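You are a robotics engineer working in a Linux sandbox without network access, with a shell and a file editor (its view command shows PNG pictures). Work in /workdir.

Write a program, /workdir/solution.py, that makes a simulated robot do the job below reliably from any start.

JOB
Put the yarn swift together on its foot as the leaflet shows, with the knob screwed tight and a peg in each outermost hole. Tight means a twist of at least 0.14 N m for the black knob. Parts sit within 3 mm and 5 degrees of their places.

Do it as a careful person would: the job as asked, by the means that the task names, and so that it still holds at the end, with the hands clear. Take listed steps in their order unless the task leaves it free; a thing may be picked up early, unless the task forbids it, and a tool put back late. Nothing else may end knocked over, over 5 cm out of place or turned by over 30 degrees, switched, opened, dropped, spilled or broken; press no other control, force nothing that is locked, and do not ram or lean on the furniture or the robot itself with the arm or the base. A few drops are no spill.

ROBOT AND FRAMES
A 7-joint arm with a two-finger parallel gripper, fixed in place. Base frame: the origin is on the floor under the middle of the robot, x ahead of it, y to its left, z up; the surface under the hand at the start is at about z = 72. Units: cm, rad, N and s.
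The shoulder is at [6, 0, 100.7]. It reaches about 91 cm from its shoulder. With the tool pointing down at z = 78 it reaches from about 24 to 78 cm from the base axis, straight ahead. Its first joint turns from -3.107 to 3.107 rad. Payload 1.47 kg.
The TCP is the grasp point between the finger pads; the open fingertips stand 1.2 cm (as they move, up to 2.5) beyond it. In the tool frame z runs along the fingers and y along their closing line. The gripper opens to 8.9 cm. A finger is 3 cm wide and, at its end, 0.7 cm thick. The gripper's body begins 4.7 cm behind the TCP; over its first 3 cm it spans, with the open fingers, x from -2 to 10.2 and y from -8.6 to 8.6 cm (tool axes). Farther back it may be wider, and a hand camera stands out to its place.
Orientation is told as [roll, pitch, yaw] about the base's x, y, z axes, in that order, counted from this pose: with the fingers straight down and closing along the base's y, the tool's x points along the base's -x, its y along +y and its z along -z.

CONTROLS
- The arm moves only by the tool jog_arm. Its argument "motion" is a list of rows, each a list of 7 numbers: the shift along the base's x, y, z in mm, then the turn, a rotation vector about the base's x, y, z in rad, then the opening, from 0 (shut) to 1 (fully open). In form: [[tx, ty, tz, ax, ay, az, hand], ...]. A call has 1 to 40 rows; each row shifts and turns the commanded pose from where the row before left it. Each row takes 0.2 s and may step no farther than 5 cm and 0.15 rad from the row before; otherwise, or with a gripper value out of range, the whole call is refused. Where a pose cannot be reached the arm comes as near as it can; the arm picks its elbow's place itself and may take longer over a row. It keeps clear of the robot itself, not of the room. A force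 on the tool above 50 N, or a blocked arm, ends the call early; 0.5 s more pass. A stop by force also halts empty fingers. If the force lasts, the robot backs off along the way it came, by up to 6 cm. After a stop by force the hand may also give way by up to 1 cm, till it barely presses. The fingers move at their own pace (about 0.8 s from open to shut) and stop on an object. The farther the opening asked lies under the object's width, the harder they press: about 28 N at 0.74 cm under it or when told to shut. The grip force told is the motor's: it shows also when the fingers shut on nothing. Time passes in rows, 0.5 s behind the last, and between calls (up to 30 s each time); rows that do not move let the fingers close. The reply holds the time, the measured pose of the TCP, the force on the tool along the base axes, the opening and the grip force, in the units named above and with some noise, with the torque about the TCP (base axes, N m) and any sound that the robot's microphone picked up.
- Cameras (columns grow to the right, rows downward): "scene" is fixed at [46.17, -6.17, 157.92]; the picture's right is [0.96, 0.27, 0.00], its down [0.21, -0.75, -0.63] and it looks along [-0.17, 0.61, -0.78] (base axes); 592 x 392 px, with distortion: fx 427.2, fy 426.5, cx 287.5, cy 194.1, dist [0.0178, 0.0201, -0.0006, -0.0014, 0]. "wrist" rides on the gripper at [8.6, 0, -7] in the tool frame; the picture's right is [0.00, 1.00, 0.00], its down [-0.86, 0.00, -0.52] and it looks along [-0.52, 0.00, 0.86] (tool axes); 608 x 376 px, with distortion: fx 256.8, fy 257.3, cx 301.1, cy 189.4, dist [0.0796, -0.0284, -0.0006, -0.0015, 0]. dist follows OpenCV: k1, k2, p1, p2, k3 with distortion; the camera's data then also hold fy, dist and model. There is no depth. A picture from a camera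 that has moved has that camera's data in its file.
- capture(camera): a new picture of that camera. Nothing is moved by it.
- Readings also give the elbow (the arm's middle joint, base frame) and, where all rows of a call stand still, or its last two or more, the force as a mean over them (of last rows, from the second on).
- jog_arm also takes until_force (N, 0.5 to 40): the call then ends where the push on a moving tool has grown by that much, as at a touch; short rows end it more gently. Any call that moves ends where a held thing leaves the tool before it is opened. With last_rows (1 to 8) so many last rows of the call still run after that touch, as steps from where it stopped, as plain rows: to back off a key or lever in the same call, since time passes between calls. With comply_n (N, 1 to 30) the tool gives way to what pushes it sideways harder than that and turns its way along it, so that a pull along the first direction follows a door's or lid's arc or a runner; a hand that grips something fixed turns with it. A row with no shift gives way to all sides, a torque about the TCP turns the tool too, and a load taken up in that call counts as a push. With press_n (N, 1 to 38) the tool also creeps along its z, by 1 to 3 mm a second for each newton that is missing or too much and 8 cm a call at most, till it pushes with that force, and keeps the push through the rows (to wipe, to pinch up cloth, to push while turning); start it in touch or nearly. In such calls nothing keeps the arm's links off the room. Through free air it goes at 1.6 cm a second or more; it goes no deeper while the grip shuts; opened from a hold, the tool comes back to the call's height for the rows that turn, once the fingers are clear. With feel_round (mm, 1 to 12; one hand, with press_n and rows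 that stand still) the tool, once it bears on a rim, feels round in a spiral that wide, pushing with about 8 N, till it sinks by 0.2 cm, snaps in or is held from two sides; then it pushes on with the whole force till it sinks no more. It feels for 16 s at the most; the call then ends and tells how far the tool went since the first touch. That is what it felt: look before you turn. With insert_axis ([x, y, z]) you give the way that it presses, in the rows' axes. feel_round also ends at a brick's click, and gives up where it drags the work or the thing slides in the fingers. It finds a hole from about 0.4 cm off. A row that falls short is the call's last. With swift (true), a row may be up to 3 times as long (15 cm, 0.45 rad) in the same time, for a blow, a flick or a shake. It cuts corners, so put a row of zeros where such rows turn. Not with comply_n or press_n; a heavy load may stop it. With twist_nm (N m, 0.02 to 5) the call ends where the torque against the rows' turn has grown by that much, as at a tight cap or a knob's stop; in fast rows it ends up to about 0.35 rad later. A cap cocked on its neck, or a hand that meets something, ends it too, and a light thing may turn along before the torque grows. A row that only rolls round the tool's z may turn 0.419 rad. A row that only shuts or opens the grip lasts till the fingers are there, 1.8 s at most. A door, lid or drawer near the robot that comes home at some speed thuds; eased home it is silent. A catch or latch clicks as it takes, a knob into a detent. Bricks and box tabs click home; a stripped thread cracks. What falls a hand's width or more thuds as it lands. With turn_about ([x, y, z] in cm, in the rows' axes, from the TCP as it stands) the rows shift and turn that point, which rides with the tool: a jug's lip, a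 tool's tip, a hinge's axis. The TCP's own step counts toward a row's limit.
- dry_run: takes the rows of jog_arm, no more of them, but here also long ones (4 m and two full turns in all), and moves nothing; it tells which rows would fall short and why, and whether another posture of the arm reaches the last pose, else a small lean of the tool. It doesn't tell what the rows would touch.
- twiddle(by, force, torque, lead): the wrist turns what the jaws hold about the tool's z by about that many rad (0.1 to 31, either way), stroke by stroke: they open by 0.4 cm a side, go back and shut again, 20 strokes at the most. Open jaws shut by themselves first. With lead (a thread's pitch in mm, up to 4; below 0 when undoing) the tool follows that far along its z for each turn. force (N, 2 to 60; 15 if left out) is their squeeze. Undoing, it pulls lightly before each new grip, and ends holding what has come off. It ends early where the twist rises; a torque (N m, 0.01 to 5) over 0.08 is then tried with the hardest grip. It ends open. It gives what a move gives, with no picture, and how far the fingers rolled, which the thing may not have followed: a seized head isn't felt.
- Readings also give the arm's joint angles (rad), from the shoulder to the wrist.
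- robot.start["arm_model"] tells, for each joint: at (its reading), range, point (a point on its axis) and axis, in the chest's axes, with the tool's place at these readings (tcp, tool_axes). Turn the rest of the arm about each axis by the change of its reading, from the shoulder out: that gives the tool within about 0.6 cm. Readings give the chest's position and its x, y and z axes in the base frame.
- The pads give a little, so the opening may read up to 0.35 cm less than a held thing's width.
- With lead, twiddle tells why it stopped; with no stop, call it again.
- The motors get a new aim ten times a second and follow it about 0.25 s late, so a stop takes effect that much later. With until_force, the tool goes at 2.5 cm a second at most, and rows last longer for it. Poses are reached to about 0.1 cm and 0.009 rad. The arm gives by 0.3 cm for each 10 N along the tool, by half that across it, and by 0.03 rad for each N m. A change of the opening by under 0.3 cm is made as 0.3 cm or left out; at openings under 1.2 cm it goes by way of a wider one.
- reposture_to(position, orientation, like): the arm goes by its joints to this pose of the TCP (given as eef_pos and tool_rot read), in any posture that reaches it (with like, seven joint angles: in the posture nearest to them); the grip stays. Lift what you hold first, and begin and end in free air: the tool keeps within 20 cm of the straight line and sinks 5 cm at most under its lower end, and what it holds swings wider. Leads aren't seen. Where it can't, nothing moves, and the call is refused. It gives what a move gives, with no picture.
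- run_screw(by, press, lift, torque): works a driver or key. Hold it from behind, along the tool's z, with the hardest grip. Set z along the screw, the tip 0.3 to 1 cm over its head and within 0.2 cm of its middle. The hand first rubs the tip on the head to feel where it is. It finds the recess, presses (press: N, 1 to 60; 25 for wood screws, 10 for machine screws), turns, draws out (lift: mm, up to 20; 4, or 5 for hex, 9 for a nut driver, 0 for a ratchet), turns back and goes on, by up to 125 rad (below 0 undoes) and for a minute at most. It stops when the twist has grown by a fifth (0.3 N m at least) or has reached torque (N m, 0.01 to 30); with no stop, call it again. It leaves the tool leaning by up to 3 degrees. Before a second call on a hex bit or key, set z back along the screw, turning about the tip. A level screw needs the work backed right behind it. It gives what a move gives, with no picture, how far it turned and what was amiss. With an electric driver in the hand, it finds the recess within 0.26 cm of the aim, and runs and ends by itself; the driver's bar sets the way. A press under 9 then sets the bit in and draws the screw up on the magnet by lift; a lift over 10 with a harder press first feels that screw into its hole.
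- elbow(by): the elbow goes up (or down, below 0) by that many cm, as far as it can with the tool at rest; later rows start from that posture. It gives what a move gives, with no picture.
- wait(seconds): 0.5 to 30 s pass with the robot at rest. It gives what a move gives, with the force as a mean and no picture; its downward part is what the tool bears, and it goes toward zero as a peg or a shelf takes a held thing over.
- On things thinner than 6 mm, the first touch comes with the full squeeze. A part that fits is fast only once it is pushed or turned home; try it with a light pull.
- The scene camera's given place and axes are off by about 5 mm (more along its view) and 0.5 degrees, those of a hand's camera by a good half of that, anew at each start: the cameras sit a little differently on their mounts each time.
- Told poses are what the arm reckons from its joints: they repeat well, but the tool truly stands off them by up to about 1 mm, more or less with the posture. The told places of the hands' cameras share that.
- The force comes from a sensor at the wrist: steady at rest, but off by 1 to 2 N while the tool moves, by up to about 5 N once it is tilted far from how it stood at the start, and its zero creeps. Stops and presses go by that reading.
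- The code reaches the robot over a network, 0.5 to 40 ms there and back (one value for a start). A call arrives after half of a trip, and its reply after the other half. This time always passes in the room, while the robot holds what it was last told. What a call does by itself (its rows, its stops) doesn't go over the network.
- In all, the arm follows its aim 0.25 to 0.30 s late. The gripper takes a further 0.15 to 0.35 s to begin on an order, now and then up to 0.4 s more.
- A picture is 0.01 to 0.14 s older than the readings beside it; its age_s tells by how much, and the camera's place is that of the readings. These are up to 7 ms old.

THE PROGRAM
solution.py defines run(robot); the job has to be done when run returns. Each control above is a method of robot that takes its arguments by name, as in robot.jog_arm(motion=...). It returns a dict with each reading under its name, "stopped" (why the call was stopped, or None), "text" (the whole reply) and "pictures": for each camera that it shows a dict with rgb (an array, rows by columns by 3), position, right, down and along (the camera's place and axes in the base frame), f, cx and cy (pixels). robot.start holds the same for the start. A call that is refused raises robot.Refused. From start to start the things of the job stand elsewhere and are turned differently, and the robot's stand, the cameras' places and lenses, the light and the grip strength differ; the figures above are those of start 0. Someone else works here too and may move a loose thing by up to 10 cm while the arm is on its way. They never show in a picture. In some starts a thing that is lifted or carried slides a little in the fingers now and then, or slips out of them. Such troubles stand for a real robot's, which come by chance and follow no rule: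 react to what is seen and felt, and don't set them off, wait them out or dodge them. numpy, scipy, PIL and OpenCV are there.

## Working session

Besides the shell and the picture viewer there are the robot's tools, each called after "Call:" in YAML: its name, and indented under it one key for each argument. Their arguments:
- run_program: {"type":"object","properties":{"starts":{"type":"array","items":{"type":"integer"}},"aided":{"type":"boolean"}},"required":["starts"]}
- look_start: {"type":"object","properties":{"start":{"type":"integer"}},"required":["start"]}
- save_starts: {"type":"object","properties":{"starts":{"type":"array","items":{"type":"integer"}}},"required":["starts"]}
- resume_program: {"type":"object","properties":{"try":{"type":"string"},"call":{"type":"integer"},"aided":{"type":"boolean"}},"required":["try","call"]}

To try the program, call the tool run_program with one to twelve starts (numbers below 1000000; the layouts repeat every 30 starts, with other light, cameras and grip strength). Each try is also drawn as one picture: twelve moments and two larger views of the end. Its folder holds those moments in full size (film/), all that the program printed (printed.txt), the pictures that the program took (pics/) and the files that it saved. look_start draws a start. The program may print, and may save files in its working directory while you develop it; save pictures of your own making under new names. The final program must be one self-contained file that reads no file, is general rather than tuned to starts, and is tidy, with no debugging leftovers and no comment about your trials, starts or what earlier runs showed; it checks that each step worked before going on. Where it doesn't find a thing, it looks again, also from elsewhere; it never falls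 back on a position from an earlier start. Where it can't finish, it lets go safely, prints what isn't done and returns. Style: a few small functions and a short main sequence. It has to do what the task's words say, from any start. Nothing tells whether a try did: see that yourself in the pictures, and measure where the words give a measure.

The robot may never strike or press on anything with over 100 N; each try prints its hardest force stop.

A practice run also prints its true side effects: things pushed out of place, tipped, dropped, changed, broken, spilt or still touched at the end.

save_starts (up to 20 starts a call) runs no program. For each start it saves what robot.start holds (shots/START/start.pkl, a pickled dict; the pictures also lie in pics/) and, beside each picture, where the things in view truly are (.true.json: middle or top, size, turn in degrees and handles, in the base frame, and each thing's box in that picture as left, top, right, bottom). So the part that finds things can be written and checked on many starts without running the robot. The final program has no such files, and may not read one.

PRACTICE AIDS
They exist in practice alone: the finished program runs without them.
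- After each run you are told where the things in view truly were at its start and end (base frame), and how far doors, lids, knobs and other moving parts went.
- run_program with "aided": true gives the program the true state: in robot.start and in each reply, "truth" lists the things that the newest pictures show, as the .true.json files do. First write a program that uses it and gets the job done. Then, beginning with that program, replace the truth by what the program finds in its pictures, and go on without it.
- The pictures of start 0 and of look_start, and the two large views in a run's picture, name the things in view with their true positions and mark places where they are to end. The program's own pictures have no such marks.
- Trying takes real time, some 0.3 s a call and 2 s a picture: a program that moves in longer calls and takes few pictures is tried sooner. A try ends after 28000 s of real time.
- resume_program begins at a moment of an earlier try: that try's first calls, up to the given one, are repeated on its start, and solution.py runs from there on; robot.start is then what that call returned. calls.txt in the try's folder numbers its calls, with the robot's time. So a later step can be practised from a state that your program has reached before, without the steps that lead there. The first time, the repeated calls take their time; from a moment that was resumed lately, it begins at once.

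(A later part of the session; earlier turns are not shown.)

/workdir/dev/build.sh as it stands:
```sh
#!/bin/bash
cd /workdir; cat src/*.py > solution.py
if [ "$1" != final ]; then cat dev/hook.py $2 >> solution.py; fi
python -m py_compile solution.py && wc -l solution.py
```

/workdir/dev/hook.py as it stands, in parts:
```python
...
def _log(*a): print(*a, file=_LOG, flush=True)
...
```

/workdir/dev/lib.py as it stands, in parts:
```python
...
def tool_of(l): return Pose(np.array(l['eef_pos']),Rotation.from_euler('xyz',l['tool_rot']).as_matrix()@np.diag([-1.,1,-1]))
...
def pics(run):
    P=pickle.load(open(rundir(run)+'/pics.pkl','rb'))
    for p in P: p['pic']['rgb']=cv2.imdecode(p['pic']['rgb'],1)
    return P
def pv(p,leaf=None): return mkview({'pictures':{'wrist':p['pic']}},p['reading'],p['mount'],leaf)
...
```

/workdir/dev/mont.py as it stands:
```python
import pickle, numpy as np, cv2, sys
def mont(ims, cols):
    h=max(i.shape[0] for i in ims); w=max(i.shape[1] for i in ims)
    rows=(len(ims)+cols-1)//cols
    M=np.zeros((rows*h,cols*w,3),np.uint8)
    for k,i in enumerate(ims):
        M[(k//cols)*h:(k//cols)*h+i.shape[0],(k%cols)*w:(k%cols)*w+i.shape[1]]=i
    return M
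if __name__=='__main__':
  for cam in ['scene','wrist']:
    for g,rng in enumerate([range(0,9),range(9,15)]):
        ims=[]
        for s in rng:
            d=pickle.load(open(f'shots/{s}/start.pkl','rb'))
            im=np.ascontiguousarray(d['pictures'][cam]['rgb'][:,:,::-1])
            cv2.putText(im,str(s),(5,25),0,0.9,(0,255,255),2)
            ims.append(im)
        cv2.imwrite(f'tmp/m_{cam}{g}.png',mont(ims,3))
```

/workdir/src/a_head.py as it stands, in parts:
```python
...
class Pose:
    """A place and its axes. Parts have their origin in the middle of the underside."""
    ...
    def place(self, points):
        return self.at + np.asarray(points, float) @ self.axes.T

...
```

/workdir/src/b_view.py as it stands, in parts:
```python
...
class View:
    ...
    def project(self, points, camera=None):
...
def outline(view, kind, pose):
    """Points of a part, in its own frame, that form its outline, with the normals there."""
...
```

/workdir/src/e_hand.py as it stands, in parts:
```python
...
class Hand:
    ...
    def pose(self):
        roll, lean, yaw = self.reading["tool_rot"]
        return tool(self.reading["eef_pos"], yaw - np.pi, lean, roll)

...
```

```bash
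cd /workdir && sed -n '/\[308\] pic 90/,$p' runs/035_start39/log.txt | head -8 | cut -c1-180; cat > dev/pegov.py <<'E'
from lib import *
def crop(p,pose,S=4,raw=False):
    v=pv(p); c=v.project(pose.place([0,0,5.5])).astype(int); x0,y0=c[0]-32,max(c[1]-75,0)
    im=p['pic']['rgb'][y0:y0+150,x0:x0+64,::-1]; im=cv2.resize((255*(im/255.)**0.6).astype(np.uint8),None,fx=S,fy=S,interpolation=cv2.INTER_CUBIC)
    pts,n=outline(v,'peg',pose)
    for q in v.project(pose.place(pts)): cv2.circle(im,tuple(np.round(((q-[x0,y0]+.5)*S-.5)).astype(int)),1,(0,255,0),-1)
    return np.ascontiguousarray(im[::-1,::-1])
if __name__=='__main__':
  ims=[]
  for a in sys.argv[1:]:
    run,i=a.split(':'); P=pics('runs/'+run)
    for k in map(int,i.split(',')):
        p=P[k]; nxt=P[k+1] if P[k+1]['load'] else p
        ims.append(crop(p,tool_of(p['reading'])@Pose(*nxt['load'][1:])))
  cv2.imwrite('/workdir/tmp/a.png',np.hstack(ims))
E
grep -n 'pic ' runs/035_start35/log.txt | sed -n '62,76p' | cut -c1-70
```

```text
  [308] pic 90 [46.87, 43.4, 90.06] [-0.012, -0.003, -2.279]
      peg at [-0.03  0.07  1.94] face 40 arms [[77.7, 79.5], [77.7, 79.5]] pegs [(84.9, 1), (83.0, 0), (83.0, 0), (83.0, 0)]
  [309] jog_arm t=768.8 [46.83, 43.34, 89.04] F [1.3, 0.7, -0.5] w 1.72  ['heard: thud, thud']  
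  [310] pic 91 [46.83, 43.34, 89.04] [-0.012, -0.003, -2.279]
      peg at [-0.07  0.01  0.92] face 40 arms [[77.6, 79.6], [77.2, 80.1]] pegs [(84.0, 2), (72.9, 90), (83.2, 7), (83.3, 6)]
    sag_between 0.20
    drop_in False
  [313] pic 92 [30.97, 40.68, 93.24] [-0.016, -0.007, -2.272]
238:  [212] pic 61 [55.81, 33.09, 106.04] [0.005, -0.004, 2.379]
246:  [214] pic 62 [58.0, 42.94, 92.57] [0.0, -0.002, -2.616]
247:  [216] pic 63 [65.06, 30.78, 92.55] [0.0, 0.0, -2.618]
249:  [218] pic 64 [61.46, 36.88, 87.11] [0.0, 0.0, -2.618]
253:  [223] pic 65 [44.95, 47.68, 93.24] [-0.002, 0.002, -2.473]
257:  [229] pic 66 [44.73, 47.39, 91.34] [0.035, 0.047, -2.473]
260:  [232] pic 67 [45.72, 30.26, 91.72] [0.033, 0.092, -2.477]
265:  [237] pic 68 [46.63, 31.18, 89.55] [0.04, 0.094, -2.477]
268:  [239] pic 69 [46.65, 31.15, 88.83] [0.04, 0.094, -2.477]
272:  [242] pic 70 [44.3, 47.13, 92.8] [0.033, 0.098, -2.473]
276:  [246] pic 71 [44.31, 47.07, 91.34] [0.033, 0.1, -2.473]
279:  [249] pic 72 [45.6, 30.29, 91.71] [0.047, 0.094, -2.473]
284:  [254] pic 73 [46.68, 31.06, 89.71] [0.042, 0.103, -2.475]
287:  [256] pic 74 [46.67, 31.12, 88.66] [0.042, 0.103, -2.475]
291:  [259] pic 75 [44.35, 47.13, 92.72] [0.042, 0.103, -2.475]
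```

```bash
cd /workdir && python dev/pegov.py 035_start35:65,66,67 035_start39:88,89 && sed -n '/\[308\] pic 90/q;p' runs/035_start39/log.txt | tail -0
```

```text
(no output)
```

View /workdir/tmp/a.png

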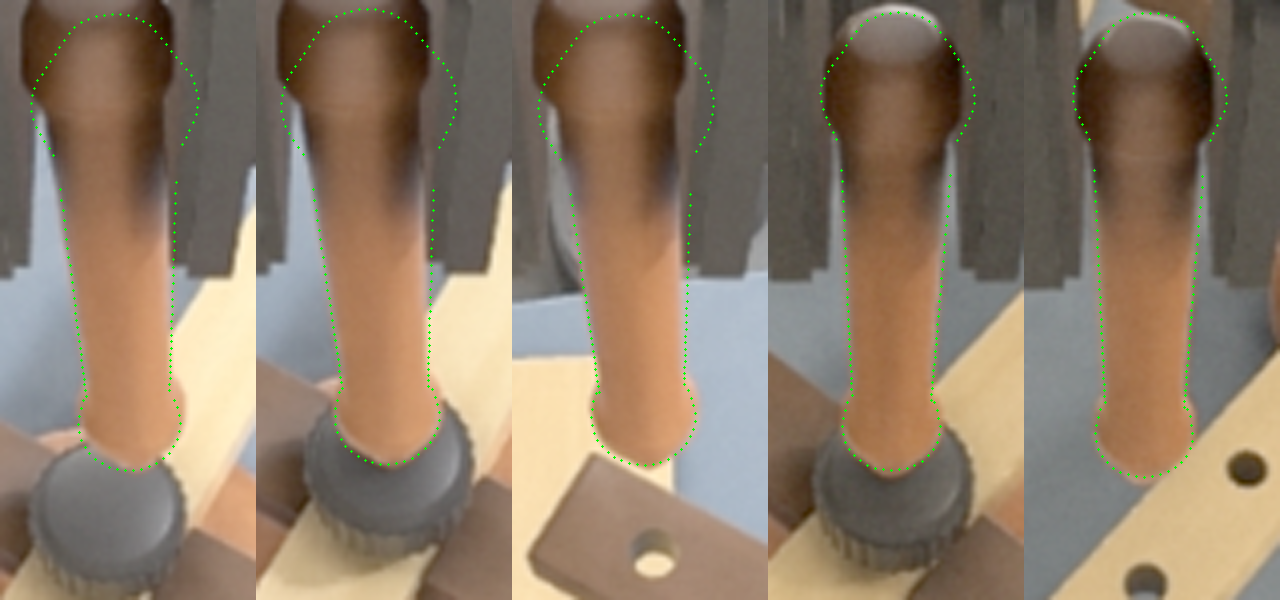

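```bash
cd /workdir; cat > tmp/x.py <<'E'

def _run(robot):
    r = robot.r; q = r.wait(seconds=0.5); P0 = np.array(q['eef_pos']); R0 = np.array(q['tool_rot']); C = np.zeros(3)
    def go(d, n=3, **k):
        nonlocal C
        d = np.array(d, float); C = C + d
        q = r.jog_arm(motion=[[*(10*d/n), 0, 0, 0, 0.3]]*n + [[0]*6+[0.3]], **k)
        return f"{np.round(100*(np.array(q['eef_pos']) - P0 - C)).astype(int)}" + (f"{np.round(1000*(np.array(q['tool_rot'])-R0)).astype(int)}" if np.abs(np.array(q['tool_rot'])-R0).max() > .0015 else '')
    _log('RES zero', *[go([0,0,0]) for _ in range(6)])
    _log('RES down', *[go([0,0,-0.2]) for _ in range(10)])
    _log('RES up', *[go([0,0,0.2]) for _ in range(10)])
    _log('RES x.02', *[go([0.02,0,0]) for _ in range(10)])
    _log('RES down guarded', *[go([0,0,-0.2], until_force=3) for _ in range(10)])
    _log('RES updown1', *[go([0,0,s], 10) for s in (1,-1)*5])
    _log('RES wait', *[np.round(100*(np.array(r.wait(seconds=2)['eef_pos']) - P0 - C)).astype(int) for _ in range(4)])
    _log(r.jog_arm(motion=[[0,0,1,0,0,0,0.3]])['text'])
E
dev/build.sh dev tmp/x.py; grep -n 'pic 4[0-9] ' runs/035_start11/log.txt | head -3
```

```text
1289 solution.py
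157:  [138] pic 40 [34.15, 44.01, 93.31] [0.002, 0.206, -2.175]
161:  [144] pic 41 [34.08, 43.9, 91.76] [-0.005, 0.211, -2.168]
164:  [147] pic 42 [44.74, 54.44, 92.12] [-0.007, 0.208, -2.176]
```

Call:
resume_program:
  try: "033_start0"
  call: 124

```text
start 0: the program ran to its end; ended at 525 s after 62 calls; force stops 0; side effects: none; picture: runs/036_start0/film.png
truly, at the start (base frame, cm): brass washer middle [39.5, 27.6, 73.4], turned -49.0 degrees; dark swift arm middle [20.6, 54.2, 72.9], turned -18.0 degrees; pale swift arm middle [19.4, 80.5, 72.9], turned -40.0 degrees; swift peg middle [53.5, 37.2, 77.5], turned -49.0 degrees; swift peg middle [51.0, 40.1, 77.5], turned -49.0 degrees; swift peg middle [50.6, 34.7, 77.5], turned -49.0 degrees; swift peg middle [48.1, 37.6, 77.5], turned -49.0 degrees; black knob middle [24.1, 33.7, 73.0], turned 82.0 degrees; peg board middle [42.9, 30.5, 73.0], turned -49.0 degrees
truly, at the end (base frame, cm): dark swift arm middle [30.7, 47.8, 78.6], turned 15.0 degrees; pale swift arm middle [30.7, 47.8, 78.6], turned -75.0 degrees; swift peg middle [53.5, 37.2, 77.5], turned -49.0 degrees; swift peg middle [51.0, 40.1, 77.5], turned -49.0 degrees; swift peg middle [50.6, 34.7, 77.5], turned -49.0 degrees; swift peg middle [48.1, 37.6, 77.5], turned -49.0 degrees; black knob middle [30.8, 47.7, 80.6], turned 57.0 degrees; peg board middle [42.9, 30.5, 73.0], turned -49.0 degrees; leaflet middle [53.8, 63.0, 85.3], turned -43.0 degrees; light switch rocker middle [67.6, 64.7, 119.3], turned to 7.0 degrees (shut -7.0, open 7.0)
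truly, parts that move: light switch rocker turns from -7 (shut) to 7 (open) degrees: 7 at the start, 7 to 7 on the way, 7 at the end
```

```bash
cd /workdir && cat runs/036_start0/log.txt | sed 's/  */ /g; s/\[ /[/g'
```

```text
RES zero [5 1 -3] [5 1 -3] [5 1 -3] [5 1 -3] [5 1 -3] [5 1 -3]
RES down [7 4 -4][2 0 0] [5 0 -4][2 0 0] [5 2 -3][2 0 0] [4 2 -4] [4 1 -5] [7 4 -9][2 0 0] [4 4 -8][2 0 0] [3 4 -9][2 0 0] [3 2 -10] [2 4 -10]
RES up [2 5 -7] [2 3 -6] [4 5 -5] [3 5 -6] [5 3 -6] [2 4 -8] [1 3 -6] [2 4 -6] [2 4 -5] [2 7 -4]
RES x.02 [0 6 -4] [11 -1 -4] [9 -1 -3] [7 -1 -3] [13 2 -4] [10 2 -3] [8 3 -3] [6 2 -3] [15 3 -5] [13 3 -5]
RES down guarded [11 4 -8][2 0 0] [12 6 -4][2 0 0] [12 4 -6] [10 6 -6] [13 7 -9][2 0 0] [12 4 -7] [12 7 -6] [11 6 -5] [9 5 -8] [11 4 -11]
RES updown1 [12 8 -7] [12 4 -11] [12 4 -15] [10 6 -8][2 0 0] [13 4 -12] [13 3 -16][2 0 0] [12 2 -12] [11 4 -12][2 0 0] [15 6 -11] [17 -3 -12]
RES wait [16 -2 -11] [16 -2 -11] [16 -2 -11] [16 -2 -11]
clock: 525.3
eef_pos: [42.33, 33.44, 104.04]
tool_rot: [0.0, 0.005, 2.407]
contact_force: [0.5, 0.5, -0.4]
wrist_torque: [-0.06, 0.07, 0.0]
gripper_width: 2.64
finger_force: 0.0
joint angles: [0.627, 0.049, 0.124, 1.773, -0.01, 1.319, 1.487]
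elbow: [11.0, 4.4, 129.7]
joints allow a turn about the tool's z of: [1.571, -4.538]
chest position: [0.01, 0.0, 100.68]
chest axes: [[1.0, 0.0, 0.0], [0.0, 1.0, 0.0], [0.0, 0.0, 1.0]]
real 66 cpu 1 calls 0 pics 0
```

```bash
cd /workdir && ls && wc -l src/*.py
```

```text
__pycache__
data
dev
pics
runs
shots
solution.py
src
start0
tmp
  162 src/a_head.py
  279 src/b_view.py
   84 src/c_find.py
  171 src/d_plan.py
  104 src/e_hand.py
  112 src/f_survey.py
  277 src/g_steps.py
 1189 total
```

```bash
cd /workdir && cat src/a_head.py src/b_view.py
```

```text
"""Put the yarn swift together: washer, dark arm, pale arm, knob, then four pegs.

The wrist camera is calibrated on the holes of the swift's arms. Every part is
found in its pictures, measured again in the fingers, set in place and checked.
Lengths are in cm, angles in rad.
"""
from dataclasses import dataclass, field, replace
from functools import cache, cached_property, partial
from itertools import permutations, product

import cv2
import numpy as np
from scipy.ndimage import gaussian_filter1d, maximum_filter
from scipy.optimize import least_squares, minimize
from scipy.spatial.transform import Rotation

UP = np.array([0.0, 0.0, 1.0])
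TABLE = 72.0

# The kit. Heights of seats are those of a part's underside.
ARM_HALF, ARM_WIDTH, ARM_HEIGHT, NOTCH = 18.5, 2.6, 1.8, 0.9
KIT = {"washer": 1, "dark": 1, "pale": 1, "knob": 1, "peg": 4}
ARMS = ("dark", "pale")
HOLES = np.array([-16.2, -12.7, -9.2, 0.0, 9.2, 12.7, 16.2])
PEG_LENGTH, TENON, PEG_HEAD = 10.0, 1.5, 9.3
SPINDLE_TOP = TABLE + 8.7
CROSS_TOP = TABLE + 7.5
SEAT = {"washer": TABLE + 5.2, "dark": TABLE + 5.7, "pale": TABLE + 5.7,
        "knob": TABLE + 7.6, "peg": CROSS_TOP - TENON}
KNOB_ON_THREAD, KNOB_TOP = TABLE + 8.33, TABLE + 9.6
TIGHT = 0.25  # N m, well over the 0.14 asked for
BOARD = 0.4  # thickness of the board that bears the pegs' block
PEG_IN_BLOCK = TABLE + 0.5
WIDTH = {"washer": 3.4, "dark": ARM_WIDTH, "pale": ARM_WIDTH, "knob": 3.1, "peg": 1.7}
HOVER = {"washer": 5.0, "dark": 4.2, "pale": 4.2, "knob": 2.6, "peg": 4.0}  # above the seat, for the last look
LEAFLET_HALF, LEAFLET_DEPTH, LEAFLET_HEIGHT = 21.0, 19.3, 26.5

# The robot.
SHOULDER = np.array([6.0, 0.0, 100.7])
FULL_OPENING = 8.88
LONGEST_STRETCH = 63.3
DOWNWARD = np.diag([-1.0, 1.0, -1.0])
FINGER = [(0.7, 0.0, 1.9), (1.2, 1.9, 4.2), (2.0, 4.2, 5.6), (4.2, 5.6, 7.2)]  # thickness, from, to behind the tip


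class Trouble(Exception):
    """A step did not go as planned; the hand is safe to open or to lift."""


# ------------------------------------------------------------------ geometry

def heading(angle):
    return np.array([np.cos(angle), np.sin(angle), 0.0])


def bearing(vector):
    return np.arctan2(vector[1], vector[0])


def wrapped(angle, period=2 * np.pi):
    return (angle + period / 2) % period - period / 2


def turn(vector):
    return Rotation.from_rotvec(vector).as_matrix()


def at_height(point, z):
    return np.array([point[0], point[1], z])


def apart(a, b):
    """Distance as seen from above."""
    return np.linalg.norm(a[..., :2] - b[..., :2], axis=-1)


@dataclass
class Pose:
    """A place and its axes. Parts have their origin in the middle of the underside."""
    at: np.ndarray
    axes: np.ndarray = field(default_factory=lambda: np.eye(3))

    def place(self, points):
        return self.at + np.asarray(points, float) @ self.axes.T

    def local(self, points):
        return (points - self.at) @ self.axes

    def __matmul__(self, other):
        return Pose(self.place(other.at), self.axes @ other.axes)

    def inverse(self):
        return Pose(-self.at @ self.axes, self.axes.T)

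    def nudged(self, step):
        """Shifted and turned by six numbers along its own axes."""
        return self @ Pose(step[:3], turn(step[3:6]))

    def raised(self, height):
        return Pose(self.at + height * UP, self.axes)

    @property
    def angle(self):
        return bearing(self.axes[:, 0])

    @property
    def tilt(self):
        return np.arccos(np.clip(self.axes[2, 2], -1, 1))


def flat(point, angle=0.0):
    return Pose(np.array(point, float), turn(angle * UP))


def turned(*profile):
    """Surface points of a convex turned piece, from (radius, height) pairs."""
    angles = np.linspace(0, 2 * np.pi, 48, endpoint=False)
    return np.array([[r * np.cos(a), r * np.sin(a), h] for r, h in profile for a in angles])


BAR = np.array([[x, side * y, z] for x in np.linspace(-ARM_HALF, ARM_HALF, 38) for side in (-1, 1)
                for y, z in ((1.2, 0.0), (1.3, 0.1), (1.3, 1.7), (1.2, 1.8))])
SHAPE = {
    "dark": [BAR], "pale": [BAR], "cross": [BAR, BAR[:, [1, 0, 2]]],
    "foot": [turned((6.0, 0.2), (6.22, 0.9), (6.1, 1.4))],
    "washer": [turned((1.7, 0.0), (1.7, 0.5))],
    "knob": [turned((1.53, 0.33), (1.53, 1.6), (1.3, 1.95))],
    "peg": [turned((0.88, 1.5), (0.82, 1.9), (0.68, 2.3)), turned((0.68, 2.0), (0.68, 9.0)),
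            turned((0.68, 8.6), (0.88, PEG_HEAD), (0.5, PEG_LENGTH))],
}


def hole_points(kind):
    """Middles of the holes on the upper side of an arm or of the whole cross."""
    if kind not in ARMS + ("cross",):
        return np.zeros((0, 3))
    if kind == "cross":
        points = hole_points("pale")[HOLES != 0]
        return np.vstack([points, points[:, [1, 0, 2]]])
    points = np.c_[HOLES, 0 * HOLES, np.full(len(HOLES), ARM_HEIGHT)]
    points[HOLES == 0, 2] -= NOTCH if kind == "dark" else 0
    return points


def fingertip(width):
    """How far the fingertips stand beyond the TCP at an opening."""
    return np.sqrt(5.5 ** 2 - (width / 2 - 0.9) ** 2) - 3.0


def finger_boxes(width):
    """The fingers as boxes in the tool frame, each a list of (low, high) for x, y and z."""
    tip = fingertip(width)
    return [[(-1.5, 1.5), (side * width / 2, side * (width / 2 + thick)), (tip - to, tip - start)]
            for side in (-1, 1) for thick, start, to in FINGER]


def leaflet_corners(leaflet):
    """The leaflet's pose lies on the middle of its lower edge, with x pointing behind it."""
    return leaflet.place([[depth, side * (LEAFLET_HALF + 0.5), z] for side in (-1, 1)
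                          for depth, z in ((0, 0), (LEAFLET_DEPTH, LEAFLET_HEIGHT), (LEAFLET_DEPTH, 0))])


# ------------------------------------------------------------------ pictures

def ramp(values, low, high):
    return np.clip((values - low) / (high - low), 0, 1)


class View:
    """One picture with its camera. Colours are logarithms, counted from the table's blue."""

    def __init__(self, picture, mount=np.zeros(6)):
        left, _, right = np.linalg.svd(np.c_[picture["right"], picture["down"], picture["along"]])
        self.told = Pose(np.array(picture["position"], float), left @ right)
        self.camera = self.told.nudged(mount)
        self.focal = np.array([picture["f"], picture.get("fy", picture["f"])])
        self.middle = np.array([picture["cx"], picture["cy"]]) - 0.5
        self.lens = np.array(picture.get("dist", np.zeros(5)), float)
        self.rgb = cv2.GaussianBlur(np.asarray(picture["rgb"], np.float32), (0, 0), 0.6)
        self.seen = np.ones(self.rgb.shape[:2], np.float32)

    @cached_property
    def colour(self):
        red, green, blue = np.moveaxis(np.log(self.rgb + 8), 2, 0)
        warm, lit = red - blue, self.rgb[..., 1] > 45
        table = lit & (warm < np.percentile(warm[lit], 3) + 0.12)
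        shades = {"red": red - green, "yellow": green - blue, "warm": warm, "light": green, "wood": red}
        return {name: shade - np.median(shade[table]) for name, shade in shades.items()}

    def shade(self, name):
        """A colour channel, or how much each pixel looks like a material (0 to 1)."""
        c = self.colour
        if name not in c:
            neutral = ramp(c["warm"], 0.08, 0.16) * ramp(c["warm"], 0.6, 0.45)
            c[name] = {
                "table": lambda: ramp(c["warm"], 0.2, 0.1),
                "white": lambda: neutral * ramp(c["light"], 0.05, 0.3),
                "black": lambda: neutral * ramp(c["light"], -0.1, -0.4),
                "orange": lambda: ramp(c["red"], 0.42, 0.54),
                "gold": lambda: ramp(c["yellow"] - c["red"], 0.35, 0.6),
                "timber": lambda: ramp(c["warm"], 0.3, 0.55),
                "dull": lambda: -c["light"] - 2 * np.minimum(abs(c["warm"] - 0.33), 0.35),
            }[name]()
        return c[name]

    def project(self, points, camera=None):
        inside = (camera or self.camera).local(points)
        xy = inside[..., :2] / np.maximum(inside[..., 2:], 0.1)
        x, y = xy[..., :1], xy[..., 1:]
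        k1, k2, p1, p2, k3 = self.lens
        r2 = np.minimum(x * x + y * y, 2.6)
        bent = xy * (1 + r2 * (k1 + r2 * (k2 + r2 * k3)) + 2 * np.clip(p1 * y + p2 * x, -0.1, 0.1))
        return (bent + r2 * [p2, p1]) * self.focal + self.middle

    def read(self, image, pixels):
        pixels = np.asarray(pixels, np.float32)
        flat_pixels = pixels.reshape(-1, pixels.shape[-2], 2)
        values = cv2.remap(image, flat_pixels[..., 0], flat_pixels[..., 1], cv2.INTER_LINEAR)
        return values.reshape(pixels.shape[:-1] + image.shape[2:])

    def sample(self, names, points):
        """The named shades at these points of the room (0 where hidden), then whether they are seen."""
        pixels = self.project(points)
        seen = self.read(self.seen, pixels)
        return [self.read(self.shade(name), pixels) * seen for name in names] + [seen]

    def hide(self, corners):
        """Leave out what a convex body covers."""
        pairs = np.array(list(permutations(corners, 2)))
        points = np.vstack([pairs[:, 0] * t + pairs[:, 1] * (1 - t) for t in np.linspace(0.5, 1, 8)])
        points = points[self.camera.local(points)[:, 2] > 1.5]
        if len(points) > 2:
            hull = cv2.convexHull(self.project(points).astype(np.int32))
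            cv2.fillConvexPoly(self.seen, hull, 0)
            cv2.polylines(self.seen, [hull], True, 0, 5)


def floor_grid(middle, half, step, z):
    ticks = np.arange(-half, half + step / 2, step)
    x, y = np.meshgrid(ticks + middle[0], ticks + middle[1])
    return np.dstack([x, y, np.full_like(x, z)])


def ring_mean(image, inner, outer, step):
    reach = int(outer / step)
    radius = step * np.hypot(*np.mgrid[-reach:reach + 1, -reach:reach + 1])
    kernel = ((radius >= inner) & (radius <= outer)).astype(np.float32)
    return cv2.filter2D(image, -1, kernel / kernel.sum())


def peaks(score, grid, least, spacing):
    """(score, point) of the local maxima, best first, no two of them closer than spacing."""
    found = []
    rows, columns = np.nonzero((score > least) & (score == maximum_filter(score, 5)))
    for row, column in sorted(zip(rows, columns), key=lambda index: -score[index])[:400]:
        if all(apart(grid[row, column], point) > spacing for _, point in found):
            found.append((score[row, column], grid[row, column]))
    return found


def falling(profiles):
    """How much each profile falls from one sample to the next."""
    return -gaussian_filter1d(profiles, 3, axis=1, order=1, mode="nearest")


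def steepest(slopes, ticks):
    """The tick at which each row of slopes is greatest."""
    near = abs(np.arange(len(ticks)) - slopes.argmax(1)[:, None]) <= 8
    weight = np.clip(slopes - 0.6 * slopes.max(1, keepdims=True), 0, None) * near + 1e-12
    return (weight * ticks).sum(1) / weight.sum(1)


# ------------------------------------------------------------------ measuring

FINE = 0.2
# The shade that falls at a part's outline, and by how much per pixel at least.
OUTLINE_SHADE = {"washer": ("yellow", 0.06), "knob": ("dull", 0.06), "peg": ("red", 0.025),
                 **dict.fromkeys(("foot", "cross") + ARMS, ("warm", 0.07))}


def outline(view, kind, pose):
    """Points of a part, in its own frame, that form its outline, with the normals there."""
    hulls, points, normals = [], [np.zeros((0, 3))], [np.zeros((0, 2))]
    for piece in SHAPE[kind]:
        seen_from = view.camera.local(pose.place(piece))
        piece = piece[np.hypot(*seen_from[:, :2].T) < 1.6 * seen_from[:, 2]]
        if len(piece) > 2:
            pixels = view.project(pose.place(piece)).astype(np.float32)
            order = cv2.convexHull(pixels, returnPoints=False)[:, 0]
            hulls.append((piece[order], pixels[order]))
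    for corners, pixels in hulls:
        side = np.roll(pixels, -1, 0) - pixels
        length = np.linalg.norm(side, axis=1) + 1e-6
        ends = np.cumsum(length)
        marks = np.linspace(0, ends[-1], int(np.clip(ends[-1] / 2, 12, 200)), endpoint=False)
        k = np.searchsorted(ends, marks, "right")
        share = 1 - ((ends[k] - marks) / length[k])[:, None]
        free = [all(cv2.pointPolygonTest(other, tuple(pixel), True) < -0.5
                    for _, other in hulls if other is not pixels) for pixel in pixels[k] + share * side[k]]
        points.append((corners[k] + share * (np.roll(corners, -1, 0)[k] - corners[k]))[free])
        normals.append((side[k, ::-1] * [1, -1] / length[k, None])[free])
    return np.vstack(points), np.vstack(normals)


def outline_marks(view, kind, pose, reach):
    """Edges sought within reach of a part's outline. From afar they are told by the part's shade, then by any contrast.

    Rows hold the point, the normal, the pixel (nan where none is found) and whether the shade is right there.
    """
    points, normals = outline(view, kind, pose)
    if not len(points):
        return np.zeros((0, 8))
    pixels = view.project(pose.place(points))
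    span = max(3.0, reach * view.focal[0] / np.linalg.norm(pose.at - view.camera.at))
    ticks = np.arange(-span, span, 0.25)
    lines = pixels[:, None] + ticks[:, None] * normals[:, None]
    name, least = OUTLINE_SHADE[kind]
    slopes = 4 * falling(view.read(view.shade(name), lines)) / least
    right_shade = slopes.max(1) > 1
    if reach < FINE:
        slopes = np.linalg.norm(falling(view.read(view.rgb, lines)), axis=2) * np.exp(-(ticks / span) ** 2)
    offsets = np.where(slopes.max(1) > 1, steepest(slopes, ticks), np.nan)
    inside = np.all((pixels > span) & (pixels < np.array(view.seen.shape[::-1]) - span - 1), axis=1)
    marks = np.c_[points, normals, pixels + offsets[:, None] * normals, right_shade]
    return marks[inside & (view.read(view.seen, pixels) > 0.5)]


def centre_hole(view, point, axes):
    """The exact middle of the hole near a point, in the plane of axes; nan if it is not round."""
    rim = np.array([heading(a) for a in np.linspace(0, 2 * np.pi, 32, endpoint=False)])
    ticks = np.arange(0.15, 0.85, 0.0125)
    design = np.c_[rim[:, :2], np.ones(len(rim))]
    for _ in range(4):
        colours = np.log(view.read(view.rgb, view.project(point + (rim @ axes.T)[:, None] * ticks[:, None])) + 8)
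        unlike_wood = np.linalg.norm(colours - colours[:, -8:].mean(1, keepdims=True), axis=-1)
        radii = steepest(falling(np.tanh(unlike_wood / 0.6)), ticks)
        good = np.ones(len(rim), bool)
        for limit in (0.12, 0.08, 0.05):
            circle = np.linalg.lstsq(design[good], radii[good], rcond=None)[0]
            good = abs(design @ circle - radii) < limit
        point = point + axes[:, :2] @ circle[:2]
    return point if good.mean() > 0.7 and 0.35 < circle[2] < 0.62 else np.full(3, np.nan)


def hole_scores(view, grid, step):
    """How much each point of a grid looks like a dark hole in wood, and how light the wood is."""
    wood, timber, seen = view.sample(["wood", "timber"], grid)
    around = ring_mean(wood, 0.65, 1.0, step)
    uneven = np.sqrt(np.abs(ring_mean(wood * wood, 0.65, 1.0, step) - around ** 2))
    score = around - ring_mean(wood, 0, 0.3, step) - uneven
    fits = (ring_mean(timber, 0.65, 1.0, step) > 0.4) & (ring_mean(seen, 0, 1.0, step) > 0.98)
    return score * fits, around


def hole_marks(view, kind, pose, reach=0.0):
    """The holes of an arm, in the form of outline_marks. With reach, the darkest spot that near is taken."""
    marks = []
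    for hole in hole_points(kind):
        near, sight = pose.place(hole), view.camera.at - pose.place(hole)
        if (sight @ pose.axes[:, 2] < 0.55 * np.linalg.norm(sight) or np.linalg.norm(sight) > 52
                or view.sample([], pose.place(hole + floor_grid((0, 0), 0.6, 0.6, 0)))[0].min() < 1):
            continue
        if reach:
            grid = pose.place(hole + floor_grid((0, 0), reach + 1.0, 0.1, 0.0))
            near = grid[10:-10, 10:-10].reshape(-1, 3)[hole_scores(view, grid, 0.1)[0][10:-10, 10:-10].argmax()]
        pixel = view.project(centre_hole(view, near, pose.axes))
        marks += [[*hole, *normal, *pixel, True] for normal in ((1, 0), (0, 1), (-1, 0), (0, -1))]
    return np.reshape(marks, (-1, 8))


def misfit(view, pose, marks, camera=None):
    """How many pixels each mark lies inside the part's outline."""
    return ((view.project(pose.place(marks[:, :3]), camera) - marks[:, 5:7]) * marks[:, 3:5]).sum(1)


def measure(kind, pose, views, slack, reach=0.8):
    """Fit a part to its edges and holes. slack gives how far each of its six freedoms may be off.

    Returns the pose and the share of the sought marks that agree with it.
    """
    scale, guess = np.r_[slack, 0.7], np.zeros(7)
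    for search in (reach, reach, max(reach / 2, FINE), 0.15, 0.12):
        near = pose.nudged(guess * scale)
        marks = [outline_marks(view, kind, near, search) for view in views]
        if search < FINE:
            marks = [np.vstack([edges] + [hole_marks(view, kind, near)] * 4) for view, edges in zip(views, marks)]

        def errors(x):
            moved = pose.nudged(x * scale)
            return np.concatenate([misfit(view, moved, m) + x[6] * scale[6] for view, m in zip(views, marks)])

        soft = 0.4 + 6 * (search - 0.12)
        guess = least_squares(lambda x: np.r_[0.7 * soft * np.arctan(np.nan_to_num(errors(x)) / soft), x], guess).x
    agreeing = (abs(errors(guess)) < 1.0) * np.vstack(marks)[:, 7]
    return pose.nudged(guess * scale), agreeing.sum() / max(len(agreeing), 20)


def sag_between(before, after, arm):
    """How far the outermost hole of an arm has sunk from one picture to the next."""
    x, y = np.meshgrid(np.arange(3, ARM_HALF + 0.1, 0.07), np.arange(-1.4, 1.41, 0.07))
    top = np.dstack([x, y, np.full_like(x, ARM_HEIGHT)])
    was = np.dstack(before.sample(["wood", "warm"], arm.place(top)))

    def mismatch(motion):
        sag, swing, shift = motion
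        moved = arm.nudged(np.array([shift, 0, 0, 0, sag / HOLES[-1], swing / HOLES[-1]]))
        now = np.dstack(after.sample(["wood", "warm"], moved.place(top)))
        seen = was[..., 2:] * now[..., 2:] > 0.99
        change = (now - was)[..., :2] * seen
        detail = cv2.GaussianBlur(change, (0, 0), 1) - cv2.GaussianBlur(change, (0, 0), 4)
        return np.sqrt(np.log1p((detail / 0.05) ** 2).sum() / max(seen.sum(), 1)) + 3 * shift ** 2

    return minimize(mismatch, np.zeros(3), method="Powell", bounds=[(-0.3, 1), (-0.4, 0.4), (-0.15, 0.15)],
                    options={"xtol": 0.01, "ftol": 1e-3}).x[0]


def calibrate(views, arms):
    """The camera's error on its mount, from the arms' holes seen from several sides; and the misfit."""
    slide = np.array([1, 1, 0, 0, 0, 1.0])
    guess = np.zeros(6 + 6 * len(arms))

    def placed(x):
        return {kind: pose.nudged(step * slide) for (kind, pose), step in zip(arms.items(), x[6:].reshape(-1, 6))}

    for reach in (1.4, 0.4):
        marks = [(view, kind, hole_marks(view, kind, pose, reach))
                 for view in views for kind, pose in placed(guess).items()]

        def errors(x):
            poses = placed(x)
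            found = np.concatenate([misfit(v, poses[k], m, v.told.nudged(x[:6])) for v, k, m in marks])
            return found[np.isfinite(found)]

        guess = least_squares(lambda x: np.r_[errors(x), 0.3 * x[:3], 15 * x[3:6], 0.01 * x[6:]],
                              guess, loss="soft_l1", f_scale=0.3).x
        for view in views:
            view.camera = view.told.nudged(guess[:6])
    left = abs(errors(guess))
    return guess[:6], np.percentile(left, 85) if len(left) > 120 else np.inf
```

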